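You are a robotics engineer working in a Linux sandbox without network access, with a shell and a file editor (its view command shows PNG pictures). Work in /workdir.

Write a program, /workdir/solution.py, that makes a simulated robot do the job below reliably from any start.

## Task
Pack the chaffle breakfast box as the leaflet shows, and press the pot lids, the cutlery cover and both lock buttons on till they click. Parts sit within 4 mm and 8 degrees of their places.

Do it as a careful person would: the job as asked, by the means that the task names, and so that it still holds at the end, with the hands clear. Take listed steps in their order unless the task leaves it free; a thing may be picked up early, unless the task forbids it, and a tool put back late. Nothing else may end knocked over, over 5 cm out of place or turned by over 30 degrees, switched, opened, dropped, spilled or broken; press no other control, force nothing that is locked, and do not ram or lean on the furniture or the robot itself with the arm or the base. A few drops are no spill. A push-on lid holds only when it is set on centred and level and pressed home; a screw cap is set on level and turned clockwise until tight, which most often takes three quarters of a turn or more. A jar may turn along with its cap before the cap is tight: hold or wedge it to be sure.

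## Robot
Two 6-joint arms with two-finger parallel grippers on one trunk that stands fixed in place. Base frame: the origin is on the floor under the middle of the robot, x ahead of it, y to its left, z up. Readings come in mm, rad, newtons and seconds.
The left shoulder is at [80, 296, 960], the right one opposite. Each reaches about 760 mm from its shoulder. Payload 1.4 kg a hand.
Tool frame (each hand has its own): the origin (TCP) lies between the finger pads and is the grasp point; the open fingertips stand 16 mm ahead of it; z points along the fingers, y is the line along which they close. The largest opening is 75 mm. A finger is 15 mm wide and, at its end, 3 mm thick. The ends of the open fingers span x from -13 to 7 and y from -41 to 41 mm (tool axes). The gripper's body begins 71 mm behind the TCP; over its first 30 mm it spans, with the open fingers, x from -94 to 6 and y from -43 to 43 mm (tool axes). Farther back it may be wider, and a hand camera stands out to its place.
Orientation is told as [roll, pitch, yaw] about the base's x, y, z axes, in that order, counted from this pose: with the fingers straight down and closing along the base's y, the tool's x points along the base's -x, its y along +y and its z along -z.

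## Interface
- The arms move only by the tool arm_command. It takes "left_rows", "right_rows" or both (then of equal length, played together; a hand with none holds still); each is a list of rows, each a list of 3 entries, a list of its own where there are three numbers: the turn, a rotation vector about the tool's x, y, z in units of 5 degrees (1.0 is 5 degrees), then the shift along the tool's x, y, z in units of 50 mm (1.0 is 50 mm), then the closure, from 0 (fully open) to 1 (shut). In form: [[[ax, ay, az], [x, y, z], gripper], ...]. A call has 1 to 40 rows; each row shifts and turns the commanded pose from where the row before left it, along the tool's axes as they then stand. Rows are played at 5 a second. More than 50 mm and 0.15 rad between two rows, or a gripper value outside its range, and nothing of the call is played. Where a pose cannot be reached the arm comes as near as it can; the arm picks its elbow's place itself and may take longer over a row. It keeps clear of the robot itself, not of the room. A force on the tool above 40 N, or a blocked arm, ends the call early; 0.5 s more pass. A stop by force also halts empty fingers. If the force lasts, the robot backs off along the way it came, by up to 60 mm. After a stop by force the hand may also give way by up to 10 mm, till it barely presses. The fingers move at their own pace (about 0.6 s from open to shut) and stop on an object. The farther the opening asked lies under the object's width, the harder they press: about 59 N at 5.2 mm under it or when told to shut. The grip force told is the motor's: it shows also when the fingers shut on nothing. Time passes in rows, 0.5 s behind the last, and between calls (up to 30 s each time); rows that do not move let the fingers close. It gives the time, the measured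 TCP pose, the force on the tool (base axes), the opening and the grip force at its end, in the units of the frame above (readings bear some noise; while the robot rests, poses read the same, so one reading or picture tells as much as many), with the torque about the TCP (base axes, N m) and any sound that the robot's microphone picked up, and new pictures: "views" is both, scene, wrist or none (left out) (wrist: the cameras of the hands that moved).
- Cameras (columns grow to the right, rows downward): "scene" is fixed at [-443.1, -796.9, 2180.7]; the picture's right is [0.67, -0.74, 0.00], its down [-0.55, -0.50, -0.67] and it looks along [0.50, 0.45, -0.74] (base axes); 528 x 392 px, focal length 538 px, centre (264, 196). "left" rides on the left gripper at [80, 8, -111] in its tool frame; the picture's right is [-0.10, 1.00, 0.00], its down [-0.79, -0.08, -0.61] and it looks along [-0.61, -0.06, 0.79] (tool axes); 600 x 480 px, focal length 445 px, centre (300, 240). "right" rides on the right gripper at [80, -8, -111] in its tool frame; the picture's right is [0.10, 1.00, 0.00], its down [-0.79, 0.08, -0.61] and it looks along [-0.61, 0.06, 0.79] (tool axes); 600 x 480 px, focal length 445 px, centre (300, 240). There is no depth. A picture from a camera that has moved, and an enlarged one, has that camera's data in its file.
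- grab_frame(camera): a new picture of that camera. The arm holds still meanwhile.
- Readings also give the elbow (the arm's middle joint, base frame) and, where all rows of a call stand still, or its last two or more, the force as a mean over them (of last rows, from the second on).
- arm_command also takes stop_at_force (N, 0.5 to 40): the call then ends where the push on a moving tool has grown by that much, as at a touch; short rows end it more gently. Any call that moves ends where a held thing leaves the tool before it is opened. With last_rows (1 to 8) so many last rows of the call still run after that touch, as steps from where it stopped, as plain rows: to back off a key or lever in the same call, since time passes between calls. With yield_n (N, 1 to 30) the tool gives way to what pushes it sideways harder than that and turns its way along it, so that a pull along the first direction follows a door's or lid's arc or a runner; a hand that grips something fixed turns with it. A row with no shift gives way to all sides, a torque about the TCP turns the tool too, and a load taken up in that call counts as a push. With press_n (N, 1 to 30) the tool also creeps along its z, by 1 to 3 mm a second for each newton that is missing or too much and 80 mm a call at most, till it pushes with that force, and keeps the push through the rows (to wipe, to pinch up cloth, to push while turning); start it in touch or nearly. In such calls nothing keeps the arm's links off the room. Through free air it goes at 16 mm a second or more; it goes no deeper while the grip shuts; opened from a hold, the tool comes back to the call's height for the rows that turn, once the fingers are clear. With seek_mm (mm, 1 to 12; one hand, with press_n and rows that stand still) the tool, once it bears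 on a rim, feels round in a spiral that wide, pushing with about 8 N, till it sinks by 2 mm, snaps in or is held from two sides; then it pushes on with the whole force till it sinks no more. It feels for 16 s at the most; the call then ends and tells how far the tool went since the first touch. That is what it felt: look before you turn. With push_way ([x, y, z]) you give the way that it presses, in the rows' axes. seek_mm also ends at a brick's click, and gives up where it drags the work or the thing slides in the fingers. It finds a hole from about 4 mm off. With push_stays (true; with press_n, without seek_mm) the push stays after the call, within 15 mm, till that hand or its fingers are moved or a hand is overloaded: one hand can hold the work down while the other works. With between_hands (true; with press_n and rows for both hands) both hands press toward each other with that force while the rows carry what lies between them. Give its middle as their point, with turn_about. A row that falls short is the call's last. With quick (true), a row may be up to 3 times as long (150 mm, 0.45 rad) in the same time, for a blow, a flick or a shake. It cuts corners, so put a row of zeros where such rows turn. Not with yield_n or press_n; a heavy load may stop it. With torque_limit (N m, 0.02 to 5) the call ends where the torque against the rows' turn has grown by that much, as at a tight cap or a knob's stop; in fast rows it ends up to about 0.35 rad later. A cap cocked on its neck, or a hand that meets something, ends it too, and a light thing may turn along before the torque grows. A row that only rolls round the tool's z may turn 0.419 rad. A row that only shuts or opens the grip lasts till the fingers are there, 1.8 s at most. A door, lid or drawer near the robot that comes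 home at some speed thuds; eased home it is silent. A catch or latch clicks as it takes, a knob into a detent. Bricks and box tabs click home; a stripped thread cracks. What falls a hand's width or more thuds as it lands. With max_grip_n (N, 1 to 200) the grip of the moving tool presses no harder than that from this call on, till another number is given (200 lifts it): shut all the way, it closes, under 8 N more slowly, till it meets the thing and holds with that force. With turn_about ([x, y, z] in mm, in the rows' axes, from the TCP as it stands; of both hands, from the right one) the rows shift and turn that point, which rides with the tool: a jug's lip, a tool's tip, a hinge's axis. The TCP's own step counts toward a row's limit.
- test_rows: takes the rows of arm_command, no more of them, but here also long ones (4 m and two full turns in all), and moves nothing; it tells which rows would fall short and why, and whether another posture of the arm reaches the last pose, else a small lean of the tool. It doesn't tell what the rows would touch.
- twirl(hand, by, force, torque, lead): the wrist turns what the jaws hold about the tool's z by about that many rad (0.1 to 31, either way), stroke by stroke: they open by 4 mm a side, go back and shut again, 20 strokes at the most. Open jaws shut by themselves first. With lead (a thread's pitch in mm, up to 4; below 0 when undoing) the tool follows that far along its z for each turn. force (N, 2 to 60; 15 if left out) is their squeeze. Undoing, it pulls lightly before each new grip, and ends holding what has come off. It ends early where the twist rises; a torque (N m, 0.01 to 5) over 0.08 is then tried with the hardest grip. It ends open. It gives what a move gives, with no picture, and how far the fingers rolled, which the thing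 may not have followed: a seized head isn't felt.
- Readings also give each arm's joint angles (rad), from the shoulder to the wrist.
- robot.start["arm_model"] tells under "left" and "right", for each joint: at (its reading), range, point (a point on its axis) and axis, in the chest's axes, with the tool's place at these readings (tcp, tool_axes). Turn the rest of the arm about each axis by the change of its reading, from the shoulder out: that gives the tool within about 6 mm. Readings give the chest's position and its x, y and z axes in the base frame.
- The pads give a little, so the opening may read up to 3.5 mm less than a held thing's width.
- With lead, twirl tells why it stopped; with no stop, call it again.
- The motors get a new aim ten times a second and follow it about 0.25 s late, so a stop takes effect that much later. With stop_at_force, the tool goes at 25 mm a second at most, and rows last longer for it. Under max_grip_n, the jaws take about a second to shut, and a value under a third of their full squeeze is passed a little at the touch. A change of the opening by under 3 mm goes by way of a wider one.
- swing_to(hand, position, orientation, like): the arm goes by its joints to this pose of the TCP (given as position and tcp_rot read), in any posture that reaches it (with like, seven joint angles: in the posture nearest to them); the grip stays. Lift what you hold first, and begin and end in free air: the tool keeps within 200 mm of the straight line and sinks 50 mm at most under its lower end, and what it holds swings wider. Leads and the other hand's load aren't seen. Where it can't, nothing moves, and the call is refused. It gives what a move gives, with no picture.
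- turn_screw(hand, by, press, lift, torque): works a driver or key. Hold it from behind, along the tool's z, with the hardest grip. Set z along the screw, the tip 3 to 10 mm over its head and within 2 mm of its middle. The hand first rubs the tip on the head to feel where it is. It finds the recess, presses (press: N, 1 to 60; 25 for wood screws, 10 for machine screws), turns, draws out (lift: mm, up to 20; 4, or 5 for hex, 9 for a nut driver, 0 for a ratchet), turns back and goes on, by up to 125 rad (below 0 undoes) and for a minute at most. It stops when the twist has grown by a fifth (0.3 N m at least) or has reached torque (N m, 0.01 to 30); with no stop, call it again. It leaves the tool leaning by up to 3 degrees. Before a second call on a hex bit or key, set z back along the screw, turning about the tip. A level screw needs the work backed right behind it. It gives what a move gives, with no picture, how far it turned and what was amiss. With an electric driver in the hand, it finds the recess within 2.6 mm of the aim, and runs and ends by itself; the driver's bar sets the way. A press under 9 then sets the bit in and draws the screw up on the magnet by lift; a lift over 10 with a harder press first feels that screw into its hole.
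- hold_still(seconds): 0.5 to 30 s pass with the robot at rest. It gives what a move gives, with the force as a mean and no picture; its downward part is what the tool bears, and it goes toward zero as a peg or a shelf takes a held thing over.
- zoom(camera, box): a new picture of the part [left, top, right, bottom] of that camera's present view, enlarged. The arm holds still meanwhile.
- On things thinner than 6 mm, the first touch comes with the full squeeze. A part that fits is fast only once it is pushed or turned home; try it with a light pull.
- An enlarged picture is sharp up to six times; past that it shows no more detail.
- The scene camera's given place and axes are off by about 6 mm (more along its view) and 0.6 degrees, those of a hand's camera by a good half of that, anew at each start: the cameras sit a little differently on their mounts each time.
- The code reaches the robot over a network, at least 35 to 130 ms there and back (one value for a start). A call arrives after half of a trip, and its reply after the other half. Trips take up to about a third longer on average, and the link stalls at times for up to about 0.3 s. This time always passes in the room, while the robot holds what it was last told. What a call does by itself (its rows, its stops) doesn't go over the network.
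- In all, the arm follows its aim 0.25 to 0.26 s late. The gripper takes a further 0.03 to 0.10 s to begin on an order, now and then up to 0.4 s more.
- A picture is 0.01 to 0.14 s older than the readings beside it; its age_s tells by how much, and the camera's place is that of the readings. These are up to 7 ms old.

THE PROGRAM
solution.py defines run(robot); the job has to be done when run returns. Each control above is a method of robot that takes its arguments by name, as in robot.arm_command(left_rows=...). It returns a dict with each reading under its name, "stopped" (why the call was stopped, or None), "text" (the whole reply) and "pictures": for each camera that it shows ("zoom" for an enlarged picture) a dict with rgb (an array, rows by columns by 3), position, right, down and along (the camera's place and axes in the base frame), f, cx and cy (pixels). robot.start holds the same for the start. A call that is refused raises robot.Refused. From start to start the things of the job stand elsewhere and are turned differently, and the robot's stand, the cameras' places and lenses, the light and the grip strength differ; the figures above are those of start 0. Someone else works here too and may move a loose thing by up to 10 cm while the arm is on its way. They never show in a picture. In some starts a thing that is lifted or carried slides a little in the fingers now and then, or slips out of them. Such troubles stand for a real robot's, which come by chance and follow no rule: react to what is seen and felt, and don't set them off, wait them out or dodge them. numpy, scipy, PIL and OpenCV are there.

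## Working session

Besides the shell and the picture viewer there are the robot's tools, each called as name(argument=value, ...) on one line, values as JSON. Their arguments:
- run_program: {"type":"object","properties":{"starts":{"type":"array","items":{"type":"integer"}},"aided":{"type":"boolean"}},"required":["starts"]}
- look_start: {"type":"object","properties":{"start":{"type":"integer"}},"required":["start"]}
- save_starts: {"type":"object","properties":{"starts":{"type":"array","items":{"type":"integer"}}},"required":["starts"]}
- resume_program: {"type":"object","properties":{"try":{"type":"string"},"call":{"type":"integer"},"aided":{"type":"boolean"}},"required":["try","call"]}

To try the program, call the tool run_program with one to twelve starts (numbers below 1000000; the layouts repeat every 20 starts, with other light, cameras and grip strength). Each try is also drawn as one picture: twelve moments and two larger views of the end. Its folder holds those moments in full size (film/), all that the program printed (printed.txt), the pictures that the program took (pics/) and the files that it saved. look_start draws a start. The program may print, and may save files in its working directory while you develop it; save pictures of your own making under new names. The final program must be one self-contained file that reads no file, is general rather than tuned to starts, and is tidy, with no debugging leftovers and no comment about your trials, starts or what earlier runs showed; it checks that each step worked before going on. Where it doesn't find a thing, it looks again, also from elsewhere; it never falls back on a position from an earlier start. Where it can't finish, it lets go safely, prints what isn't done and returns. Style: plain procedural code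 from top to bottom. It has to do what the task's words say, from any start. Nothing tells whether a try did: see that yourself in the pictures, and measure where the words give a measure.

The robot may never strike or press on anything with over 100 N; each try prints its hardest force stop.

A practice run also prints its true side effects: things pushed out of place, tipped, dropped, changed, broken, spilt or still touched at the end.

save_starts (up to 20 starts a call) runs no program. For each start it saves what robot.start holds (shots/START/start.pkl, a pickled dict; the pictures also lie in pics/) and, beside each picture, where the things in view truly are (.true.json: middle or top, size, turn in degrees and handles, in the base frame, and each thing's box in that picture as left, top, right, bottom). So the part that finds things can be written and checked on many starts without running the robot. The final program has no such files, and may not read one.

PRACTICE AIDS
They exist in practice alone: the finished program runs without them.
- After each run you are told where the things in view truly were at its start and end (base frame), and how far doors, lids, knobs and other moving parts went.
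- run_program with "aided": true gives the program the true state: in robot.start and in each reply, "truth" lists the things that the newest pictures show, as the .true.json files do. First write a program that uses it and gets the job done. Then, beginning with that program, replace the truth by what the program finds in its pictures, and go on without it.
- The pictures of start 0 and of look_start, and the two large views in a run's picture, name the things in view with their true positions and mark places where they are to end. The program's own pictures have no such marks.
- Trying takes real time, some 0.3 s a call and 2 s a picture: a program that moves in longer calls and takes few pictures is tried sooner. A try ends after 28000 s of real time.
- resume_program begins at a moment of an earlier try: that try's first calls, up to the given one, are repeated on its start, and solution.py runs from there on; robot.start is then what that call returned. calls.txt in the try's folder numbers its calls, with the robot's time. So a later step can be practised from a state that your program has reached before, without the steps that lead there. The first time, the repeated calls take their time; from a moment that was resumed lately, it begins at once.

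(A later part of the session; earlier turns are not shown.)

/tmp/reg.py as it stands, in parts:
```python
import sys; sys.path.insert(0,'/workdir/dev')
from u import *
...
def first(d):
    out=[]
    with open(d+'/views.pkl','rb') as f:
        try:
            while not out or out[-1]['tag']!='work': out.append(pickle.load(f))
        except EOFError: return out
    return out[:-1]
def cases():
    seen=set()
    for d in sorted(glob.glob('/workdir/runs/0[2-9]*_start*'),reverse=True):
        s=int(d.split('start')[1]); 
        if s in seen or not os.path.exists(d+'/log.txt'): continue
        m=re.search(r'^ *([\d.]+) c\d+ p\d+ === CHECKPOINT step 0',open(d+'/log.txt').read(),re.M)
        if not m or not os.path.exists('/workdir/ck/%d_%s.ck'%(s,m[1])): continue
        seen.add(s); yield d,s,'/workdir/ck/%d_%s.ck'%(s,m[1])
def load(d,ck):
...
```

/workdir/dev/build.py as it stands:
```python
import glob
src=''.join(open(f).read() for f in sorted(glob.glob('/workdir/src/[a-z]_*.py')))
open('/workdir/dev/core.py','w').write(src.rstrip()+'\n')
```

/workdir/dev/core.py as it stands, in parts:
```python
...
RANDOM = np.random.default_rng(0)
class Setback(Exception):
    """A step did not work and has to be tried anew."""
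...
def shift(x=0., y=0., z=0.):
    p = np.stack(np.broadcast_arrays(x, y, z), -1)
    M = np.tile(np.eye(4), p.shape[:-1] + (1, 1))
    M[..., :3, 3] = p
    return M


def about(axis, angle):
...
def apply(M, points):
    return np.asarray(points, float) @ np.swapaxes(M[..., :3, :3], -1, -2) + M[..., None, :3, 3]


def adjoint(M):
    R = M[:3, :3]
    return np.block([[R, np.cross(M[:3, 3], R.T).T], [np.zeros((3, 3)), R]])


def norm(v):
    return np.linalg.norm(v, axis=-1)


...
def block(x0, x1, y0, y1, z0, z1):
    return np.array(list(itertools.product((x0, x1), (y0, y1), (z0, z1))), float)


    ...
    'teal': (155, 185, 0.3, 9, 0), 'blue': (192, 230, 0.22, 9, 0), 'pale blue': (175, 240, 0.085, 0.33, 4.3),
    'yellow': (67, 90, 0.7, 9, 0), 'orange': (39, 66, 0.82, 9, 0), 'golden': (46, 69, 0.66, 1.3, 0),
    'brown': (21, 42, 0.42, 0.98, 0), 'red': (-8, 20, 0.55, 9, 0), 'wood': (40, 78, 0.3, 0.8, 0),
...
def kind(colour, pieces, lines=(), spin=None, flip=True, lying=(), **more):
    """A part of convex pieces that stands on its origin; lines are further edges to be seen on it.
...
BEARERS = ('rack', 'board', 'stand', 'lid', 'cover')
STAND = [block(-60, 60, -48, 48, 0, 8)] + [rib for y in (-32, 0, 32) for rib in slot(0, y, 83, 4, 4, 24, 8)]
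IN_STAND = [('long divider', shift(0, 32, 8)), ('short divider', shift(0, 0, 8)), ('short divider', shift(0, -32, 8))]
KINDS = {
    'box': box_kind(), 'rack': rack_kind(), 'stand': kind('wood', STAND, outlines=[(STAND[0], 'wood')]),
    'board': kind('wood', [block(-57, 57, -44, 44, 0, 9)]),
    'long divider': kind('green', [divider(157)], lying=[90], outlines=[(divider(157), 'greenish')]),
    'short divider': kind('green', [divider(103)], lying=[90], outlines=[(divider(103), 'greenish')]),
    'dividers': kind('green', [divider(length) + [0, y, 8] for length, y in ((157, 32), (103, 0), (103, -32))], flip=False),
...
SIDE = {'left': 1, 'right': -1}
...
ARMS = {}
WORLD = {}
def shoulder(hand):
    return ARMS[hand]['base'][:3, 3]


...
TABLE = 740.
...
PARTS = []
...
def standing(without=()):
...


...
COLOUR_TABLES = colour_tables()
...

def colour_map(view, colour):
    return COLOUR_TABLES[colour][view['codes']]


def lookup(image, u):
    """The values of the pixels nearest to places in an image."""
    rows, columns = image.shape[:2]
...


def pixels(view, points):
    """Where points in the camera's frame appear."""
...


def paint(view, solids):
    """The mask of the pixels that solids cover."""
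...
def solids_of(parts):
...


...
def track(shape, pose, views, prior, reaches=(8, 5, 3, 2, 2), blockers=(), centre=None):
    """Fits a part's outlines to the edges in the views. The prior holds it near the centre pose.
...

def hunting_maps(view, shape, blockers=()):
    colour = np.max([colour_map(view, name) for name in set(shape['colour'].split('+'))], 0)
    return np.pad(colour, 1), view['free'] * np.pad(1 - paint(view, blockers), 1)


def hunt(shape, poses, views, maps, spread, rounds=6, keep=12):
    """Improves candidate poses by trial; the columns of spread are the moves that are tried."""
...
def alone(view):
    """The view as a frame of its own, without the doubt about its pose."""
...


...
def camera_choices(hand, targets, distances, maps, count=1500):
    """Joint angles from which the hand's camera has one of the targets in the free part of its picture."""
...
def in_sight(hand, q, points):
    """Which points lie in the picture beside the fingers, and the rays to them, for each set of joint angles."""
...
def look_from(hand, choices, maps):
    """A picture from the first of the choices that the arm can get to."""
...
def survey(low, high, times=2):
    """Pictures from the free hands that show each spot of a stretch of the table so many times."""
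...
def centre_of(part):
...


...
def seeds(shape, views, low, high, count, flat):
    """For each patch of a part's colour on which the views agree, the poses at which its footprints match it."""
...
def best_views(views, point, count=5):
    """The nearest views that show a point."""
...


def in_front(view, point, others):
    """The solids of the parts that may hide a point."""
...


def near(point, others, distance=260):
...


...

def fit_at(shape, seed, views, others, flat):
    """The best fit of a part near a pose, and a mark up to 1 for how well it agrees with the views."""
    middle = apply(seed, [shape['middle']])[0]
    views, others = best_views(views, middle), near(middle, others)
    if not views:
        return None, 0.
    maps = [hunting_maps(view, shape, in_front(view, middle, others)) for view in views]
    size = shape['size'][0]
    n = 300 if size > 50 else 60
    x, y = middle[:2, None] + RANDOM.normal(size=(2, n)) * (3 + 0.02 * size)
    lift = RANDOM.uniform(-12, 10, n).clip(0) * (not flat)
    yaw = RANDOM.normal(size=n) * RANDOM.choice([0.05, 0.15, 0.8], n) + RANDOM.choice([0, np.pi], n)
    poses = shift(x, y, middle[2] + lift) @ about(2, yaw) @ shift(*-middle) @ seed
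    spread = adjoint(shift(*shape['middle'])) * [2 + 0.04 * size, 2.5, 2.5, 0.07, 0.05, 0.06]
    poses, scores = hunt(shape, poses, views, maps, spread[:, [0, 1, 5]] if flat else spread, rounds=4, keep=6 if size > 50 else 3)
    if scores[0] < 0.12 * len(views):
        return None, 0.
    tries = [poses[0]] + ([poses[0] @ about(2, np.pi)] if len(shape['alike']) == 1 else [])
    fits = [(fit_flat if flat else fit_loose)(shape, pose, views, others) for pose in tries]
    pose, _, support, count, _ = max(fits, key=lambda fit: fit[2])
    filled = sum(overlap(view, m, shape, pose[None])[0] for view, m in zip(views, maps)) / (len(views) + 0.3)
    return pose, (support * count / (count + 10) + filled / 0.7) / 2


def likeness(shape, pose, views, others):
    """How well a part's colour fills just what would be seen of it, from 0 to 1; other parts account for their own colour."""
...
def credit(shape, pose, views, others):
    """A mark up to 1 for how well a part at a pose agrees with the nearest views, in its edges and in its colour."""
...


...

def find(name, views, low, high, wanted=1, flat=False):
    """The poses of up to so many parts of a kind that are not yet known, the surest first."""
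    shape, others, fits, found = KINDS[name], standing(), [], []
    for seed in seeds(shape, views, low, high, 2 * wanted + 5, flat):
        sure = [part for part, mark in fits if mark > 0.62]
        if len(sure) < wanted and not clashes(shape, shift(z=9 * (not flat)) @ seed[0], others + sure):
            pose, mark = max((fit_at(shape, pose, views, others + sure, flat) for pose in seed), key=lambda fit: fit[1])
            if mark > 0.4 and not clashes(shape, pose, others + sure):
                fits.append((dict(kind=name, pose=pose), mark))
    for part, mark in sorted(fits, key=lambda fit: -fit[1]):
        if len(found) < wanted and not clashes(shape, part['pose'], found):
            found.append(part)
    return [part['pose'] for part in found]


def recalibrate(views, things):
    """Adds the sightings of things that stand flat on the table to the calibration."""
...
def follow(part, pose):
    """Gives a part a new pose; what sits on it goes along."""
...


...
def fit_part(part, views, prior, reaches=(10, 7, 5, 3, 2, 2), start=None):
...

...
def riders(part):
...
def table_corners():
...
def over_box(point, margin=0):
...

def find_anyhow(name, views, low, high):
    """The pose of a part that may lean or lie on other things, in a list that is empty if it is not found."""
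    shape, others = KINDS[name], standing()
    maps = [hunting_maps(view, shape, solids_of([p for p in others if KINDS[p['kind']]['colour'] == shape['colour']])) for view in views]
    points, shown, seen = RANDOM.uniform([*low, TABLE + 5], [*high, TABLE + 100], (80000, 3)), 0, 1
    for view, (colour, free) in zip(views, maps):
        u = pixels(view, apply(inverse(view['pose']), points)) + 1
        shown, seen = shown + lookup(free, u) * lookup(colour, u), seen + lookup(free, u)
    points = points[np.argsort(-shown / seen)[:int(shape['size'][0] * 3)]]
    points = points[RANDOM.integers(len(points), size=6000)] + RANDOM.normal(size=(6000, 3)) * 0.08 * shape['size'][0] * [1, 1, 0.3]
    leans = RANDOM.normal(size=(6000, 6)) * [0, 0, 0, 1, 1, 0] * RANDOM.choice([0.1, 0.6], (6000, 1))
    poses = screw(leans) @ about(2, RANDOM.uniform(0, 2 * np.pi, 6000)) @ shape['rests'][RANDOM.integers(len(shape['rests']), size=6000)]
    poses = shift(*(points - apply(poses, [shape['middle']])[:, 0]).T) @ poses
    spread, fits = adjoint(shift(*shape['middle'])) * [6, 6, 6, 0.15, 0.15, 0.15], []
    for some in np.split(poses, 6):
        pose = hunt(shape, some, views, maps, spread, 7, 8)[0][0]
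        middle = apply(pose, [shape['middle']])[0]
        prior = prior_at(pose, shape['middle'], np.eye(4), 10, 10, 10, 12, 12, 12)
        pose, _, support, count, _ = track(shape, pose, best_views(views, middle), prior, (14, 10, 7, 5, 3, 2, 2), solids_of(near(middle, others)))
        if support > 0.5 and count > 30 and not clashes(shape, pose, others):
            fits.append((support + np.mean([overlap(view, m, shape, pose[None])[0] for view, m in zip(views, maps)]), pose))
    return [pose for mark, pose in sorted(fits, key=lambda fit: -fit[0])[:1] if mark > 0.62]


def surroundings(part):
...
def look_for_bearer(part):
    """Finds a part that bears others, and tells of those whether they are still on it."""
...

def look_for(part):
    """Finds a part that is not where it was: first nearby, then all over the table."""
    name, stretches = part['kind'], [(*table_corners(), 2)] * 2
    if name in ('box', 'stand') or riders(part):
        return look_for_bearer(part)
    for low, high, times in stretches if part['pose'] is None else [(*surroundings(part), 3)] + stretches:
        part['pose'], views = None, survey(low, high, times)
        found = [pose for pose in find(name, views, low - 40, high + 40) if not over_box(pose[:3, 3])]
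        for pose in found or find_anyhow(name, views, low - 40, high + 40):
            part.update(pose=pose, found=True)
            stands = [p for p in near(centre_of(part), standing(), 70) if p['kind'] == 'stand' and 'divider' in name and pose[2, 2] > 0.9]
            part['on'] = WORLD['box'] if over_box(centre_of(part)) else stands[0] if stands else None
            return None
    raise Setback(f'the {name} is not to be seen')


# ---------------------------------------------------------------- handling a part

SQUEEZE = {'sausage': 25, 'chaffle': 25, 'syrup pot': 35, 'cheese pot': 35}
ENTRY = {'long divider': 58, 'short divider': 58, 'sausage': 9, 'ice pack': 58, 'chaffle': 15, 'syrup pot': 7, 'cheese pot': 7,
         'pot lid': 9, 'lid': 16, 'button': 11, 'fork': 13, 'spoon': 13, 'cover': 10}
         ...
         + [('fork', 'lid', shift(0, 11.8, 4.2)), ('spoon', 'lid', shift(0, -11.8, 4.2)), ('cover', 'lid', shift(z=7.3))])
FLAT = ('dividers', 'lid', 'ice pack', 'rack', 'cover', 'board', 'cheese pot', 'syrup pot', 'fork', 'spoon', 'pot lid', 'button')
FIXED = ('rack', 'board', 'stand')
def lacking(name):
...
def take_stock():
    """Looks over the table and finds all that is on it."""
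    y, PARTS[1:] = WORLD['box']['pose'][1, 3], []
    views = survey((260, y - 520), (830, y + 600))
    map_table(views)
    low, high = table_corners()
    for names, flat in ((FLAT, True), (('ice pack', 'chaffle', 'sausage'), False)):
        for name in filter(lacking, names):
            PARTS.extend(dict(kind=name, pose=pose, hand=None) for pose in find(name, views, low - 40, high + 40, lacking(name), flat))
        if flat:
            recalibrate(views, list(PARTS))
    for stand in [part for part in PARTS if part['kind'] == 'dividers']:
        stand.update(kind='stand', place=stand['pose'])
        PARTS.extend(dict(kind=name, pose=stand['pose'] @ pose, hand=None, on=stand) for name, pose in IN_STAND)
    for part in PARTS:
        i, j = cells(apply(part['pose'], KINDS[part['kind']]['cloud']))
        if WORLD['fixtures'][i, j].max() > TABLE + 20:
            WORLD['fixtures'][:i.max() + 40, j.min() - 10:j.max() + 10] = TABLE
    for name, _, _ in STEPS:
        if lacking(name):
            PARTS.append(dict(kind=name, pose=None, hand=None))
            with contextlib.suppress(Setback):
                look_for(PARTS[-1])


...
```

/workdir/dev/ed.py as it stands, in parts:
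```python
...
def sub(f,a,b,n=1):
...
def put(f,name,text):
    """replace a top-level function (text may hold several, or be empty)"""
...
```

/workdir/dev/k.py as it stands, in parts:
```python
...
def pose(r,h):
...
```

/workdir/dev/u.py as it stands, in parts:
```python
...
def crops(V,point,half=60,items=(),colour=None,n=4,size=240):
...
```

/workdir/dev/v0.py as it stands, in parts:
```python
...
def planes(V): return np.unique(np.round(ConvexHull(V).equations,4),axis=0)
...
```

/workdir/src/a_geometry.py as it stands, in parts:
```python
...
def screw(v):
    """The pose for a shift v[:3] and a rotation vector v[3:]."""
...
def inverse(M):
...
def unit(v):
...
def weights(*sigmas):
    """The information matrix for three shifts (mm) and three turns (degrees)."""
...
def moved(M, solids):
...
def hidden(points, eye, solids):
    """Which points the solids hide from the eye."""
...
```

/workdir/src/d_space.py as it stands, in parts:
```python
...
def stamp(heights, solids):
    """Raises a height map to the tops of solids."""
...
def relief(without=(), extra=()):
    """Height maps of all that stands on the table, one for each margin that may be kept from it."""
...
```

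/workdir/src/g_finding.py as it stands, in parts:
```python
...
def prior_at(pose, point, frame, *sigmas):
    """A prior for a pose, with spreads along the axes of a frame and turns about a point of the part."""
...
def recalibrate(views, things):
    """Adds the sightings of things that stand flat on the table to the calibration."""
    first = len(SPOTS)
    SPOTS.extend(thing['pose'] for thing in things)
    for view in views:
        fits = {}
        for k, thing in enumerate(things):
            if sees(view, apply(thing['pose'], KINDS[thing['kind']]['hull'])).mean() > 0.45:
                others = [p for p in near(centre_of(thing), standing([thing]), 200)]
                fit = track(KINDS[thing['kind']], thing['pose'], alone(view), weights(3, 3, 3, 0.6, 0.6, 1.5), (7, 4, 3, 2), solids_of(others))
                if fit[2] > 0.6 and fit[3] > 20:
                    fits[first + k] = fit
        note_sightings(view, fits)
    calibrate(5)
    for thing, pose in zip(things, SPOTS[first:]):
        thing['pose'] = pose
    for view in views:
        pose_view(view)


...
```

```bash
cd /workdir; cat > /tmp/e1.py <<'E'
import sys; sys.path.insert(0,'/workdir/dev')
from ed import *
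sub('b_models',"'orange': (39, 66, 0.82, 9, 0)","'orange': (34, 63, 0.7, 9, 0)")
put('g_finding','fit_at','''
def fit_at(shape, seed, views, others, flat):
    """The best fit of a part near a pose, in a list that is empty if its colour is not there."""
    middle = apply(seed, [shape['middle']])[0]
    views, others = best_views(views, middle), near(middle, others)
    if not views:
        return []
    maps = [hunting_maps(view, shape, in_front(view, middle, others)) for view in views]
    size = shape['size'][0]
    n = 300 if size > 50 else 60
    x, y = middle[:2, None] + RANDOM.normal(size=(2, n)) * (3 + 0.02 * size)
    lift = RANDOM.uniform(-12, 10, n).clip(0) * (not flat)
    yaw = RANDOM.normal(size=n) * RANDOM.choice([0.05, 0.15, 0.8], n) + RANDOM.choice([0, np.pi], n)
    poses = shift(x, y, middle[2] + lift) @ about(2, yaw) @ shift(*-middle) @ seed
    spread = adjoint(shift(*shape['middle'])) * [2 + 0.04 * size, 2.5, 2.5, 0.07, 0.05, 0.06]
    poses, scores = hunt(shape, poses, views, maps, spread[:, [0, 1, 5]] if flat else spread, rounds=4, keep=6 if size > 50 else 3)
    if scores[0] < 0.12 * len(views):
        return []
    tries = [poses[0]] + ([poses[0] @ about(2, np.pi)] if len(shape['alike']) == 1 else [])
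    return [max(((fit_flat if flat else fit_loose)(shape, pose, views, others) for pose in tries), key=lambda fit: fit[2])[0]]
''')
put('g_finding','clashes','''
def clashes(shape, pose, others, flat=False):
    """Whether a part at this pose would be inside another; one that is to stand flat on the table needs that to be bare."""
    core = apply(pose, shape['middle'] + 0.5 * (shape['cloud'] - shape['middle']))
    core[:, 2] = TABLE + 3 if flat else core[:, 2]
    return any(((core @ planes[:, :3].T + planes[:, 3]).max(1) < 1.5).mean() > 0.3 for planes, _ in solids_of(others))
''')
put('g_finding','find','''
def find(name, views, low, high, wanted=1, flat=False):
    """The poses of up to so many parts of a kind that are not yet known, the surest first."""
    shape, others, fits, found = KINDS[name], standing(), [], []
    for seed in seeds(shape, views, low, high, 2 * wanted + 12, flat):
        sure = [part for part, mark in fits if mark > 0.68]
        if len(sure) < wanted and not clashes(shape, shift(z=9 * (not flat)) @ seed[0], others + sure, flat):
            poses = [pose for start in seed for pose in fit_at(shape, start, views, others + sure, flat)]
            poses = [pose for pose in poses if not clashes(shape, pose, others + sure, flat)]
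            fits += [(dict(kind=name, pose=pose), credit(shape, pose, views, others + sure)) for pose in poses]
    for part, mark in sorted(fits, key=lambda fit: -fit[1]):
        if len(found) < wanted and mark > 0.4 and not clashes(shape, part['pose'], found):
            found.append(part)
    return [part['pose'] for part in found]
''')
sub('k_job',"""FLAT = ('dividers', 'lid', 'ice pack', 'rack', 'cover', 'board', 'cheese pot', 'syrup pot', 'fork', 'spoon', 'pot lid', 'button')""",
"""FLAT = ('dividers', 'lid', 'ice pack', 'rack', 'cover', 'board', 'cheese pot', 'syrup pot', 'fork', 'pot lid', 'button')""")
sub('k_job',"""    for names, flat in ((FLAT, True), (('ice pack', 'chaffle', 'sausage'), False)):
        for name in filter(lacking, names):
            PARTS.extend(dict(kind=name, pose=pose, hand=None) for pose in find(name, views, low - 40, high + 40, lacking(name), flat))
        if flat:
            recalibrate(views, list(PARTS))
""","""    for names, flat in ((FLAT, True), (('ice pack', 'chaffle', 'sausage'), False), (('spoon',), True)):
        for name in filter(lacking, names):
            PARTS.extend(dict(kind=name, pose=pose, hand=None) for pose in find(name, views, low - 40, high + 40, lacking(name), flat))
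        if names is FLAT:
            recalibrate(views, list(PARTS))
""")
E
python3 /tmp/e1.py; python3 dev/build.py; grep -n "fit_at\|clashes" src/*.py
cat > /tmp/r2.py <<'E'
import sys; sys.path.insert(0,'/tmp')
from reg import *
import core
sel=[int(x) for x in sys.argv[1].split(',')] if len(sys.argv)>2 else None
for n,(d,s,ck) in enumerate(cases()):
    if sel and s not in sel or not sel and n%2!=int(sys.argv[1]): continue
    try: V=load(d,ck)
    except ValueError: continue
    old=list(PARTS); t=time.process_time()
    core.survey=lambda *a:V; core.recalibrate=lambda *a:None
    def lf(p): raise Setback('x')
    core.look_for=lf
    core.take_stock()
    line='%d(%d) %.0fs '%(s,len(V),time.process_time()-t)
    for p in PARTS:
        if p['pose'] is None: line+='MISSING %s '%p['kind']; continue
        dd=min([norm(centre_of(o)-centre_of(p)) for o in old if o['kind']==p['kind'] and o['pose'] is not None]+[999])
        c=credit(KINDS[p["kind"]],p["pose"],V,standing([p]))
        if dd>4 or c<0.68 and p['kind'] not in('box','stand','rack','board') and 'divider' not in p['kind']: line+='%s d%.0f c%.2f[%d] '%(p['kind'],dd,c,len(best_views(V,centre_of(p),6)))
    print(line,flush=True)
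E
(python3 /tmp/r2.py 0 > /tmp/o0 2>&1 &  python3 /tmp/r2.py 1 > /tmp/o1 2>&1; wait); cat /tmp/o0 /tmp/o1
```

```text
src/g_finding.py:125:def fit_at(shape, seed, views, others, flat):
src/g_finding.py:171:def clashes(shape, pose, others, flat=False):
src/g_finding.py:183:        if len(sure) < wanted and not clashes(shape, shift(z=9 * (not flat)) @ seed[0], others + sure, flat):
src/g_finding.py:184:            poses = [pose for start in seed for pose in fit_at(shape, start, views, others + sure, flat)]
src/g_finding.py:185:            poses = [pose for pose in poses if not clashes(shape, pose, others + sure, flat)]
src/g_finding.py:188:        if len(found) < wanted and mark > 0.4 and not clashes(shape, part['pose'], found):
src/i_observing.py:230:        if support > 0.5 and count > 30 and not clashes(shape, pose, others):
86(15) 9s 
72(17) 9s 
53(15) 11s cheese pot d237 c0.78[4] 
34(13) 10s 
66(15) 10s chaffle d7 c0.70[3] chaffle d24 c0.42[4] 
46(17) 10s 
32(15) 11s cheese pot d2 c0.64[3] 
48(15) 12s 
41(17) 8s chaffle d24 c0.71[4] 
28(16) 14s cheese pot d0 c0.67[2] 
25(16) 13s sausage d0 c0.59[4] 
22(17) 12s chaffle d23 c0.54[4] 
20(16) 14s 
36(16) 11s 
31(16) 10s 
27(16) 9s 
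3(15) 9s 
17(16) 8s 
14(17) 8s 
79(15) 9s board d350 c0.39[5] chaffle d24 c0.68[2] sausage d5 c0.82[3] 
57(15) 9s cheese pot d0 c0.68[3] 
35(16) 9s 
30(16) 17s syrup pot d0 c0.67[3] spoon d650 c0.65[2] 
52(17) 8s 
39(16) 10s board d349 c0.41[6] 
45(16) 9s 
43(17) 11s cheese pot d0 c0.66[4] 
37(17) 12s 
26(19) 10s chaffle d12 c0.79[3] 
24(16) 14s cheese pot d0 c0.66[4] 
21(15) 10s cheese pot d0 c0.62[3] MISSING chaffle 
38(17) 9s 
33(16) 14s 
29(16) 8s 
23(16) 9s cheese pot d1 c0.66[1] 
18(15) 8s rack d999 c0.73[3] board d999 c0.79[3] chaffle d4 c0.83[3] 
15(15) 7s board d999 c0.81[4] sausage d7 c0.87[4] sausage d8 c0.91[4] 
10(17) 11s 
```

```bash
cd /workdir; cat > /tmp/r3.py <<'E'
import sys; sys.path.insert(0,'/tmp')
from reg import *
import core
sel=[int(x) for x in sys.argv[1].split(',')]
rows=[]
for n,(d,s,ck) in enumerate(cases()):
    if s not in sel: continue
    V=load(d,ck)
    old=list(PARTS)
    core.survey=lambda *a:V; core.recalibrate=lambda *a:None
    def lf(p): raise Setback('x')
    core.look_for=lf
    for rep in range(3):
      core.take_stock()
      for o in old:
        if o['pose'] is None or o['kind'] not in ('chaffle','board','sausage'): continue
        p=min([p for p in PARTS if p['kind']==o['kind'] and p['pose'] is not None] or [o],key=lambda p:norm(centre_of(o)-centre_of(p)))
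        dd=norm(centre_of(o)-centre_of(p))
        if dd>9:
            ot=[x for x in standing([p]) if norm(centre_of(x)-centre_of(o))>10]
            print(s,rep,o['kind'],'old',centre_of(o).round(),o['pose'][2,:3].round(1),'%.2f'%credit(KINDS[o['kind']],o['pose'],V,ot),'new',centre_of(p).round(),p['pose'][2,:3].round(1),'%.2f'%credit(KINDS[o['kind']],p['pose'],V,ot),flush=True)
            rows.append(np.hstack(crops(V,centre_of(o),75,[(KINDS[o['kind']],o['pose'],(0,255,0)),(KINDS[o['kind']],p['pose'],(255,0,255))],n=4,size=220)))
            break
      else: continue
      break
cv2.imwrite('/tmp/m.png',np.vstack(rows)[...,::-1])
E
python3 /tmp/r3.py 66,41,22,79,21,26,39
```

```text
79 0 board old [431. 281. 744.] [-0. -0.  1.] 0.73 new [737. 113. 745.] [-0.  0.  1.] 0.39
39 0 board old [433. 280. 744.] [-0.  0.  1.] 0.78 new [739. 112. 745.] [-0. -0.  1.] 0.55
41 0 chaffle old [552. 208. 763.] [-0. -0.  1.] 0.88 new [762. 224. 763.] [ 0. -0.  1.] 0.88
26 0 chaffle old [353. 314. 763.] [0. 0. 1.] 0.86 new [389. 156. 763.] [-0.  0.  1.] 0.90
22 2 chaffle old [329. 146. 763.] [-0. -0.  1.] 0.84 new [408. 243. 751.] [ 0.1  1.  -0. ] 0.53
```

```bash
cd /workdir; cat > /tmp/e1.py <<'E'
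import sys; sys.path.insert(0,'/workdir/dev')
from ed import *
sub('b_models',"'board': kind('wood', [block(-57, 57, -44, 44, 0, 9)]),","'board': kind('wood+brown', [BOARD], outlines=[(BOARD, 'wood')]),")
sub('b_models',"STAND = [block","BOARD = block(-57, 57, -44, 44, 0, 9)\nSTAND = [block")
put('e_vision','colour_map','''
def colour_map(view, colours):
    return np.max([COLOUR_TABLES[colour][view['codes']] for colour in set(colours.split('+'))], 0)
''')
put('e_vision','hunting_maps','''
def hunting_maps(view, shape, blockers=()):
    return np.pad(colour_map(view, shape['colour']), 1), view['free'] * np.pad(1 - paint(view, blockers), 1)
''')
E
python3 /tmp/e1.py; python3 dev/build.py
cat > /tmp/r4.py <<'E'
import sys; sys.path.insert(0,'/tmp')
from reg import *
import core
sel=[int(x) for x in sys.argv[1].split(',')]; name=sys.argv[2]
oc=core.credit
def cr(shape,pose,V,o):
    r=oc(shape,pose,V,o)
    if shape is KINDS[name]: print('   ',apply(pose,[shape['middle']])[0].round(),pose[2,:3].round(1),'%.2f'%r,'like %.2f'%likeness(shape,pose,best_views(V,apply(pose,[shape['middle']])[0],6),near(apply(pose,[shape['middle']])[0],o)))
    return r
core.credit=cr
for n,(d,s,ck) in enumerate(cases()):
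    if s not in sel: continue
    V=load(d,ck)
    print(s,[(centre_of(p).round(),p['pose'][2,2].round(1)) for p in PARTS if p['kind']==name and p['pose'] is not None])
    core.survey=lambda *a:V; core.recalibrate=lambda *a:None
    def lf(p): raise Setback('x')
    core.look_for=lf
    core.take_stock()
    print('  ->',[(centre_of(p).round(),p['pose'][2,2].round(1)) for p in PARTS if p['kind']==name and p['pose'] is not None])
E
python3 /tmp/r4.py 66,41,22,21,26 chaffle
```

```text
66 [(array([520., 463., 763.]), np.float64(1.0)), (array([353., 313., 763.]), np.float64(1.0)), (array([389., 155., 763.]), np.float64(1.0)), (array([776., 144., 763.]), np.float64(1.0))]
    [520. 463. 763.] [-0.  0.  1.] 0.90 like 0.86
    [537. 467. 746.] [-0.  1. -0.] 0.57 like 0.68
    [389. 155. 763.] [-0. -0.  1.] 0.81 like 0.76
    [387. 137. 746.] [0. 1. 0.] 0.39 like 0.40
    [777. 144. 763.] [ 0. -0.  1.] 0.68 like 0.65
    [782. 143. 760.] [-0.1  0.9  0.3] 0.70 like 0.62
  -> [(array([520., 463., 763.]), np.float64(1.0)), (array([389., 155., 763.]), np.float64(1.0)), (array([782., 143., 760.]), np.float64(0.3)), (array([537., 467., 746.]), np.float64(-0.0))]
41 [(array([552., 208., 763.]), np.float64(1.0)), (array([332., 199., 763.]), np.float64(1.0)), (array([762., 224., 763.]), np.float64(1.0)), (array([478., 480., 763.]), np.float64(1.0))]
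    [479. 480. 763.] [ 0. -0.  1.] 0.82 like 0.82
    [470. 496. 746.] [ 0.  1. -0.] 0.36 like 0.41
    [332. 199. 763.] [ 0. -0.  1.] 0.85 like 0.84
    [348. 206. 746.] [0. 1. 0.] 0.42 like 0.44
    [762. 224. 763.] [-0.  0.  1.] 0.88 like 0.88
    [779. 222. 746.] [-0.  1. -0.] 0.69 like 0.75
  -> [(array([762., 224., 763.]), np.float64(1.0)), (array([332., 199., 763.]), np.float64(1.0)), (array([479., 480., 763.]), np.float64(1.0)), (array([779., 222., 746.]), np.float64(-0.0))]
26 [(array([775., 143., 763.]), np.float64(1.0)), (array([389., 156., 763.]), np.float64(1.0)), (array([353., 314., 763.]), np.float64(1.0)), (array([518., 464., 763.]), np.float64(1.0))]
    [775. 143. 763.] [ 0. -0.  1.] 0.88 like 0.88
    [784. 140. 757.] [-0.1  1.   0.3] 0.82 like 0.87
    [518. 464. 763.] [ 0. -0.  1.] 0.86 like 0.84
    [535. 468. 746.] [ 0.  1. -0.] 0.54 like 0.65
    [389. 156. 763.] [ 0. -0.  1.] 0.90 like 0.88
    [388. 139. 746.] [0. 1. 0.] 0.50 like 0.60
  -> [(array([389., 156., 763.]), np.float64(1.0)), (array([775., 143., 763.]), np.float64(1.0)), (array([518., 464., 763.]), np.float64(1.0)), (array([784., 140., 757.]), np.float64(0.3))]
22 [(array([397., 254., 768.]), np.float64(1.0)), (array([324., 309., 763.]), np.float64(1.0)), (array([749., 309., 763.]), np.float64(1.0)), (array([329., 146., 763.]), np.float64(1.0))]
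    [397. 254. 769.] [-0.1 -0.1  1. ] 0.89 like 0.90
    [408. 243. 751.] [ 0.1  1.  -0. ] 0.68 like 0.82
    [324. 309. 763.] [-0.  0.  1.] 0.89 like 0.88
    [341. 306. 746.] [0. 1. 0.] 0.45 like 0.51
    [749. 309. 763.] [0. 0. 1.] 0.86 like 0.86
    [768. 308. 746.] [0. 1. 0.] 0.61 like 0.77
  -> [(array([324., 309., 763.]), np.float64(1.0)), (array([397., 254., 769.]), np.float64(1.0)), (array([749., 309., 763.]), np.float64(1.0)), (array([408., 243., 751.]), np.float64(-0.0))]
21 [(array([333., 199., 763.]), np.float64(1.0)), (array([551., 208., 763.]), np.float64(1.0)), (array([762., 225., 763.]), np.float64(1.0)), (array([479., 479., 767.]), np.float64(1.0))]
    [478. 479. 767.] [-0.1  0.   1. ] 0.84 like 0.84
    [486. 461. 746.] [ 0.  1. -0.] 0.33 like 0.35
    [333. 199. 763.] [-0.  0.  1.] 0.88 like 0.87
    [320. 193. 746.] [0. 1. 0.] 0.39 like 0.47
    [762. 225. 763.] [-0.  0.  1.] 0.87 like 0.86
    [779. 223. 746.] [-0.  1.  0.] 0.68 like 0.74
    [551. 208. 763.] [-0.  0.  1.] 0.83 like 0.79
    [568. 205. 746.] [-0.  1. -0.] 0.70 like 0.75
  -> [(array([333., 199., 763.]), np.float64(1.0)), (array([762., 225., 763.]), np.float64(1.0)), (array([478., 479., 767.]), np.float64(1.0)), (array([551., 208., 763.]), np.float64(1.0))]
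```

```bash
cd /workdir; cat > /tmp/e1.py <<'E'
import sys; sys.path.insert(0,'/workdir/dev')
from ed import *
put('g_finding','find','''
def likeliest(shape, poses, views, others, flat=False):
    """The credit of the best of some poses, and that pose. A slab that stands or lies is likelier than one that leans."""
    marks = [(credit(shape, pose, views, others) - 0.25 * abs(pose[2, 1:3]).min() * (len(shape['rests']) > 1), pose)
             for pose in poses if not clashes(shape, pose, others, flat)]
    return max(marks, key=lambda mark: mark[0], default=(0., None))


def find(name, views, low, high, wanted=1, flat=False):
    """The poses of up to so many parts of a kind that are not yet known, the surest first."""
    shape, others, fits, found = KINDS[name], standing(), [], []
    for seed in seeds(shape, views, low, high, 2 * wanted + 12, flat):
        sure = [dict(kind=name, pose=pose) for mark, pose in fits if mark > 0.68]
        if len(sure) < wanted and not clashes(shape, shift(z=9 * (not flat)) @ seed[0], others + sure, flat):
            poses = [pose for start in seed for pose in fit_at(shape, start, views, others + sure, flat)]
            fits.append(likeliest(shape, poses, views, others + sure, flat))
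    for mark, pose in sorted(fits, key=lambda fit: -fit[0]):
        if len(found) < wanted and mark > 0.4 and not clashes(shape, pose, found):
            found.append(dict(kind=name, pose=pose))
    return [part['pose'] for part in found]
''')
E
python3 /tmp/e1.py; python3 dev/build.py; (python3 /tmp/r2.py 0 > /tmp/o0 2>&1 &  python3 /tmp/r2.py 1 > /tmp/o1 2>&1; wait); cat /tmp/o0 /tmp/o1
```

```text
86(15) 12s 
72(17) 9s 
53(15) 11s cheese pot d237 c0.78[4] 
34(13) 16s 
66(15) 16s 
46(17) 17s 
32(15) 17s cheese pot d2 c0.64[3] 
48(15) 12s 
41(17) 9s 
28(16) 11s cheese pot d0 c0.65[2] 
25(16) 9s sausage d0 c0.59[4] 
22(17) 18s cheese pot d0 c0.68[4] 
20(16) 10s 
36(16) 10s 
31(16) 15s 
27(16) 12s 
3(15) 12s 
17(16) 15s 
14(17) 13s 
79(15) 12s board d350 c0.39[5] sausage d5 c0.81[3] 
57(15) 10s cheese pot d0 c0.68[3] 
35(16) 8s 
30(16) 23s spoon d650 c0.66[2] 
52(17) 11s 
39(16) 14s board d349 c0.55[6] 
45(16) 10s 
43(17) 13s cheese pot d0 c0.67[4] 
37(17) 11s 
26(19) 14s 
24(16) 10s cheese pot d0 c0.67[4] 
21(15) 12s cheese pot d0 c0.62[3] 
38(17) 11s 
33(16) 11s 
29(16) 9s 
23(16) 12s cheese pot d1 c0.67[1] 
18(15) 11s rack d999 c0.73[3] board d999 c0.82[3] chaffle d5 c0.82[3] 
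15(15) 9s board d999 c0.83[4] sausage d7 c0.87[4] sausage d8 c0.90[4] 
10(17) 18s 
```

```bash
cd /workdir; python3 /tmp/r4.py 79,39 board; python3 /tmp/r3.py 79,39
```

```text
79 [(array([431., 281., 744.]), np.float64(1.0))]
    [432. 280. 744.] [-0.  0.  1.] 0.66 like 0.76
    [431. 254. 744.] [-0.  0.  1.] 0.43 like 0.57
    [737. 113. 745.] [ 0. -0.  1.] 0.75 like 0.67
  -> [(array([737., 113., 745.]), np.float64(1.0))]
39 [(array([433., 280., 744.]), np.float64(1.0))]
    [433. 281. 744.] [ 0. -0.  1.] 0.68 like 0.79
  -> [(array([433., 281., 744.]), np.float64(1.0))]
79 0 board old [431. 281. 744.] [-0. -0.  1.] 0.75 new [737. 113. 745.] [ 0. -0.  1.] 0.39
39 1 board old [433. 280. 744.] [-0.  0.  1.] 0.78 new [739. 112. 744.] [0. 0. 1.] 0.56
```

View /tmp/m.png

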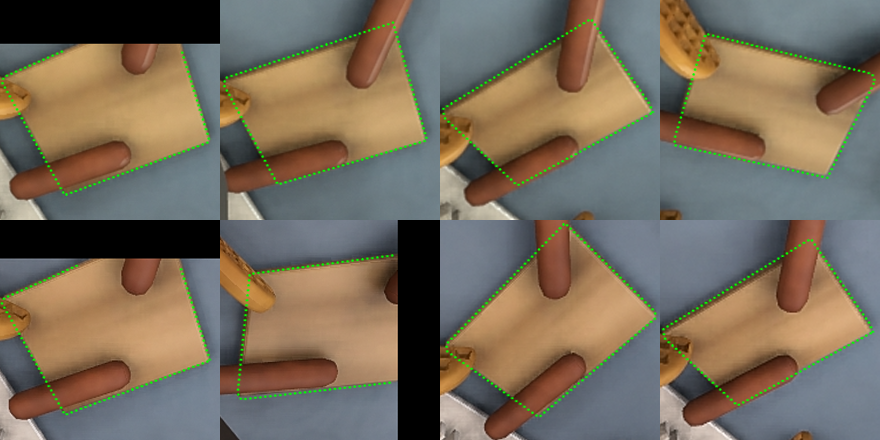

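```bash
cd /workdir; cat > /tmp/e1.py <<'E'
import sys; sys.path.insert(0,'/workdir/dev')
from ed import *
sub('g_finding',"""                others = [p for p in near(centre_of(thing), standing([thing]), 200)]
                fit = track(KINDS[thing['kind']], thing['pose'], alone(view), weights(3, 3, 3, 0.6, 0.6, 1.5), (7, 4, 3, 2), solids_of(others))
""","""                fit = fit_part(thing, alone(view), weights(3, 3, 3, 0.6, 0.6, 1.5), (7, 4, 3, 2))
""")
sub('g_finding',"""        thing['pose'] = pose
    for view in views:""","""        follow(thing, pose)
    for view in views:""")
sub('k_job',"FLAT = ('dividers', 'lid',","FLAT = ('lid',")
sub('k_job',"""    for names, flat in ((FLAT""","""    for pose in find('dividers', views, low - 40, high + 40, 1, True):
        stand = dict(kind='stand', pose=pose, place=pose, hand=None)
        PARTS.extend([stand] + [dict(kind=name, pose=pose @ seat, hand=None, on=stand) for name, seat in IN_STAND])
    for names, flat in ((FLAT""")
sub('k_job',"recalibrate(views, list(PARTS))","recalibrate(views, [part for part in PARTS if not part.get('on')])")
sub('k_job',"""    for stand in [part for part in PARTS if part['kind'] == 'dividers']:
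        stand.update(kind='stand', place=stand['pose'])
        PARTS.extend(dict(kind=name, pose=stand['pose'] @ pose, hand=None, on=stand) for name, pose in IN_STAND)
""","")
put('i_observing','find_anyhow','''
def fit_anyhow(shape, pose, views, others):
    middle = apply(pose, [shape['middle']])[0]
    prior = prior_at(pose, shape['middle'], np.eye(4), 10, 10, 10, 12, 12, 12)
    return track(shape, pose, best_views(views, middle, 6), prior, (14, 10, 7, 5, 3, 2, 2), solids_of(near(middle, others)))[0]


def find_anyhow(name, views, low, high):
    """Poses that a part may have if it leans or lies on other things."""
    shape, others = KINDS[name], standing()
    maps = [hunting_maps(view, shape, solids_of([p for p in others if KINDS[p['kind']]['colour'] == shape['colour']])) for view in views]
    points, shown, seen = RANDOM.uniform([*low, TABLE + 5], [*high, TABLE + 100], (80000, 3)), 0, 1
    for view, (colour, free) in zip(views, maps):
        u = pixels(view, apply(inverse(view['pose']), points)) + 1
        shown, seen = shown + lookup(free, u) * lookup(colour, u), seen + lookup(free, u)
    points = points[np.argsort(-shown / seen)[:int(shape['size'][0] * 3)]]
    points = points[RANDOM.integers(len(points), size=6000)] + RANDOM.normal(size=(6000, 3)) * 0.08 * shape['size'][0] * [1, 1, 0.3]
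    leans = RANDOM.normal(size=(6000, 6)) * [0, 0, 0, 1, 1, 0] * RANDOM.choice([0.1, 0.6], (6000, 1))
    poses = screw(leans) @ about(2, RANDOM.uniform(0, 2 * np.pi, 6000)) @ shape['rests'][RANDOM.integers(len(shape['rests']), size=6000)]
    poses = shift(*(points - apply(poses, [shape['middle']])[:, 0]).T) @ poses
    spread = adjoint(shift(*shape['middle'])) * [6, 6, 6, 0.15, 0.15, 0.15]
    return [fit_anyhow(shape, hunt(shape, some, views, maps, spread, 7, 8)[0][0], views, others) for some in np.split(poses, 6)]


def search(name, views, low, high, guesses):
    """The credit and the pose of a part that may be anywhere on a stretch of the table, or near one of some poses."""
    shape, others = KINDS[name], standing()
    resting_poses = [pose for pose in find(name, views, low, high) if not over_box(pose[:3, 3])]
    best = likeliest(shape, resting_poses, views, others)
    if best[0] < 0.8:
        poses = find_anyhow(name, views, low, high) + guesses + [fit_anyhow(shape, pose, views, others) for pose in guesses]
        loose = likeliest(shape, poses, views, others)
        best = loose if loose[0] > best[0] + 0.04 else best
    return best


def look_closer(name, pose, views):
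    """Close pictures of a part, from ways that differ from those of the views so far."""
    points, maps, more = apply(pose, KINDS[name]['cloud']) + [0, 0, 1], relief(), []
    middle, hands = points.mean(0), [hand for hand in SIDE if not ARMS[hand]['part']]
    others = solids_of(near(middle, standing(), 200))
    stamp(maps[0], moved(pose, KINDS[name]['solids']))
    for hand in sorted(hands, key=lambda h: norm(middle - shoulder(h)))[:1] * 3:
        q = camera_choices(hand, middle, (210, 380), maps)
        if len(q):
            seen, rays = in_sight(hand, q, points)
            ways = [unit(middle - view['pose'][:3, 3]) for view in best_views(views + more, middle, 4)] + [np.array([0, 0, 1.])]
            marks = norm(unit(rays.mean(1))[:, None] - ways).min(1) - 0.5 * unit(rays.mean(1))[:, 2] - norm(rays.mean(1)) / 500
            some = np.argsort(-marks - 3 * seen.mean(1))[:60]
            shown = np.array([(seen[k] & ~hidden(points, points[0] - rays[k, 0], others)).mean() for k in some])
            with contextlib.suppress(Setback):
                more.append(look_from(hand, q[some[np.argsort(-marks[some] - shown)]], maps))
    return more
''')
put('i_observing','look_for','''
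def look_for(part):
    """Finds a part that is not where it was: first nearby, then all over the table. What is doubtful is looked at closer."""
    name, stretches = part['kind'], [(*table_corners(), 2)] * 2
    if name in ('box', 'stand') or riders(part):
        return look_for_bearer(part)
    guesses = [] if part['pose'] is None else [part['pose']]
    for low, high, times in [(*surroundings(part), 3)] + stretches if guesses else stretches:
        part['pose'], views = None, survey(low, high, times)
        mark, pose = search(name, views, low - 40, high + 40, guesses)
        if 0.3 < mark < 0.75:
            views += look_closer(name, pose, views)
            mark, pose = search(name, views, pose[:2, 3] - 90, pose[:2, 3] + 90, guesses + [pose])
        if mark > 0.5:
            part.update(pose=pose, found=True)
            stands = [p for p in near(centre_of(part), standing(), 70) if p['kind'] == 'stand' and 'divider' in name and pose[2, 2] > 0.9]
            part['on'] = WORLD['box'] if over_box(centre_of(part)) else stands[0] if stands else None
            return None
    raise Setback(f'the {name} is not to be seen')
''')
E
python3 /tmp/e1.py; python3 dev/build.py; grep -n "def relief" -A22 src/d_space.py; grep -n "def stamp" -A16 src/d_space.py;  grep -n "def standing" -A5 src/*.py; grep -n "look_for\|###" runs/030_start79/log.txt | sed -n 1,60p
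```

```text
34:def relief(without=(), extra=()):
35-    """Height maps of all that stands on the table, one for each margin that may be kept from it."""
36-    things = np.zeros(MAP_SIZE, np.float32)
37-    for part in standing(without):
38-        stamp(things, moved(part['pose'], KINDS[part['kind']]['solids']))
39-    stamp(things, extra)
40-    return [cv2.dilate(np.maximum(things + 0.5 * m, WORLD['fixtures']), np.ones((2 * m + 1, 2 * m + 1), np.uint8))
41-            for m in MARGINS]
42-
43-
44-def finger_cloud():
45-    """Points on both shut fingers, and the side that each belongs to."""
46-    points = []
47-    for z in np.r_[16:-20:-4, -20:-72:-6]:
48-        x0, x1, thick = (np.interp(-z, -FINGER[:, 0], FINGER[:, k]) for k in (1, 2, 3))
49-        xs = np.linspace(x0, x1, 4 if z == 16 else 3)
50-        points += [(x, s * y, z, s) for s in (1, -1) for x in xs for y in (0, thick)]
51-    return np.array(points)
52-
53-
54-def block_cloud(corners, spacing):
55-    low, high = corners.min(0), corners.max(0)
56-    points = np.array(list(itertools.product(*(np.linspace(a, b, int((b - a) / spacing) + 2) for a, b in zip(low, high)))))
16:def stamp(heights, solids):
17-    """Raises a height map to the tops of solids."""
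18-    for planes, corners in solids:
19-        i, j = cells(np.array([corners.min(0) - 10, corners.max(0) + 10]))
20-        x, y = np.ogrid[i[0]:i[1] + 1, j[0]:j[1] + 1]
21-        a, b, c, d = planes.T[:, :, None, None].astype(np.float32)
22-        c = np.where(abs(c) < 1e-4, np.float32(1e-4), c)
23-        z = -(a * (x + ORIGIN[0] + 0.5).astype(np.float32) + (b * (y + ORIGIN[1] + 0.5) + d).astype(np.float32)) / c
24-        up = c[:, 0, 0] > 0
25-        top = z[up].min(0)
26-        window = heights[i[0]:i[1] + 1, j[0]:j[1] + 1]
27-        np.maximum(window, np.where(top > z[~up].max(0), top, 0), out=window)
28-
29-
30-def standing(without=()):
31-    return [p for p in PARTS if p['pose'] is not None and not p['hand'] and not any(p is w for w in without)]
32-
src/d_space.py:30:def standing(without=()):
src/d_space.py-31-    return [p for p in PARTS if p['pose'] is not None and not p['hand'] and not any(p is w for w in without)]
src/d_space.py-32-
src/d_space.py-33-
src/d_space.py-34-def relief(without=(), extra=()):
src/d_space.py-35-    """Height maps of all that stands on the table, one for each margin that may be kept from it."""
4: 135.7 c73 p33 ##### STEP 0 long divider
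46: 266.1 c168 p45 look_for stand
49: 287.0 c179 p50 look_for -> [711. 101. 752.] [0. 0. 1.]
57: 318.2 c197 p51 look_for stand
60: 340.2 c207 p56 look_for -> [705.  99. 752.] [-0.  0.  1.]
69: 368.6 c226 p57 look_for stand
72: 392.0 c236 p62 look_for -> [704.  98. 752.] [-0.  0.  1.]
79: 418.5 c252 p63 look_for stand
82: 439.5 c264 p69 look_for -> [702.  98. 752.] [-0.  0.  1.]
98: 509.4 c311 p77 ##### STEP 1 short divider
102: 517.0 c314 p78  look_for stand
105: 549.5 c328 p84  look_for -> [715.  98. 752.] [-0.  0.  1.]
130: 652.1 c401 p96 ##### STEP 2 short divider
149: 737.6 c465 p106 ##### STEP 3 sausage
161: 779.5 c491 p112 ##### STEP 4 sausage
171: 806.2 c508 p114  look_for sausage
172: 819.4 c518 p119  look_for -> [482.  82. 757.] [-0.08 -0.    1.  ]
177: 827.4 c522 p120  look_for sausage
178: 837.8 c532 p125  look_for -> [479.  81. 756.] [-0.08 -0.01  1.  ]
183: 843.3 c535 p126  look_for sausage
184: 853.3 c545 p131  look_for -> [477.  80. 756.] [0.09 0.   1.  ]
189: 859.0 c548 p132  look_for sausage
190: 873.0 c559 p137  look_for -> [481.  83. 759.] [0.11 0.   0.99]
195: 880.5 c562 p138  look_for sausage
196: 890.8 c572 p143  look_for -> [485.  83. 758.] [-0.1   0.    0.99]
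202: 909.9 c581 p144 ##### STEP 5 ice pack
217: 959.4 c617 p150 ##### STEP 6 chaffle
231:1000.5 c648 p156 ##### STEP 7 chaffle
243:1044.0 c677 p162 ##### STEP 8 chaffle
255:1086.2 c709 p168 ##### STEP 9 chaffle
261:1113.8 c720 p169  look_for chaffle
262:1134.3 c730 p174  look_for -> [776. 357. 746.] [-0.  1.  0.]
269:1162.5 c740 p175  look_for chaffle
270:1178.6 c750 p180  look_for -> [722. 346. 746.] [-0.  1.  0.]
277:1206.2 c760 p181  look_for chaffle
278:1214.9 c770 p186  look_for -> [578. 329. 746.] [0. 1. 0.]
285:1239.6 c780 p187  look_for chaffle
286:1245.0 c786 p190  look_for -> [475. 372. 746.] [-0.  1.  0.]
304:1301.6 c826 p198 ##### STEP 10 syrup pot
316:1336.4 c855 p204 ##### STEP 11 cheese pot
329:1381.2 c888 p210 ##### STEP 12 pot lid
342:1421.1 c914 p214 ##### STEP 13 pot lid
357:1451.4 c941 p218 ##### STEP 14 lid
371:1494.7 c973 p224 ##### STEP 15 button
386:1533.1 c1004 p228 ##### STEP 16 button
403:1579.0 c1039 p235 ##### STEP 17 fork
417:1619.2 c1070 p241 ##### STEP 18 spoon
430:1656.6 c1098 p247 ##### STEP 19 cover
```

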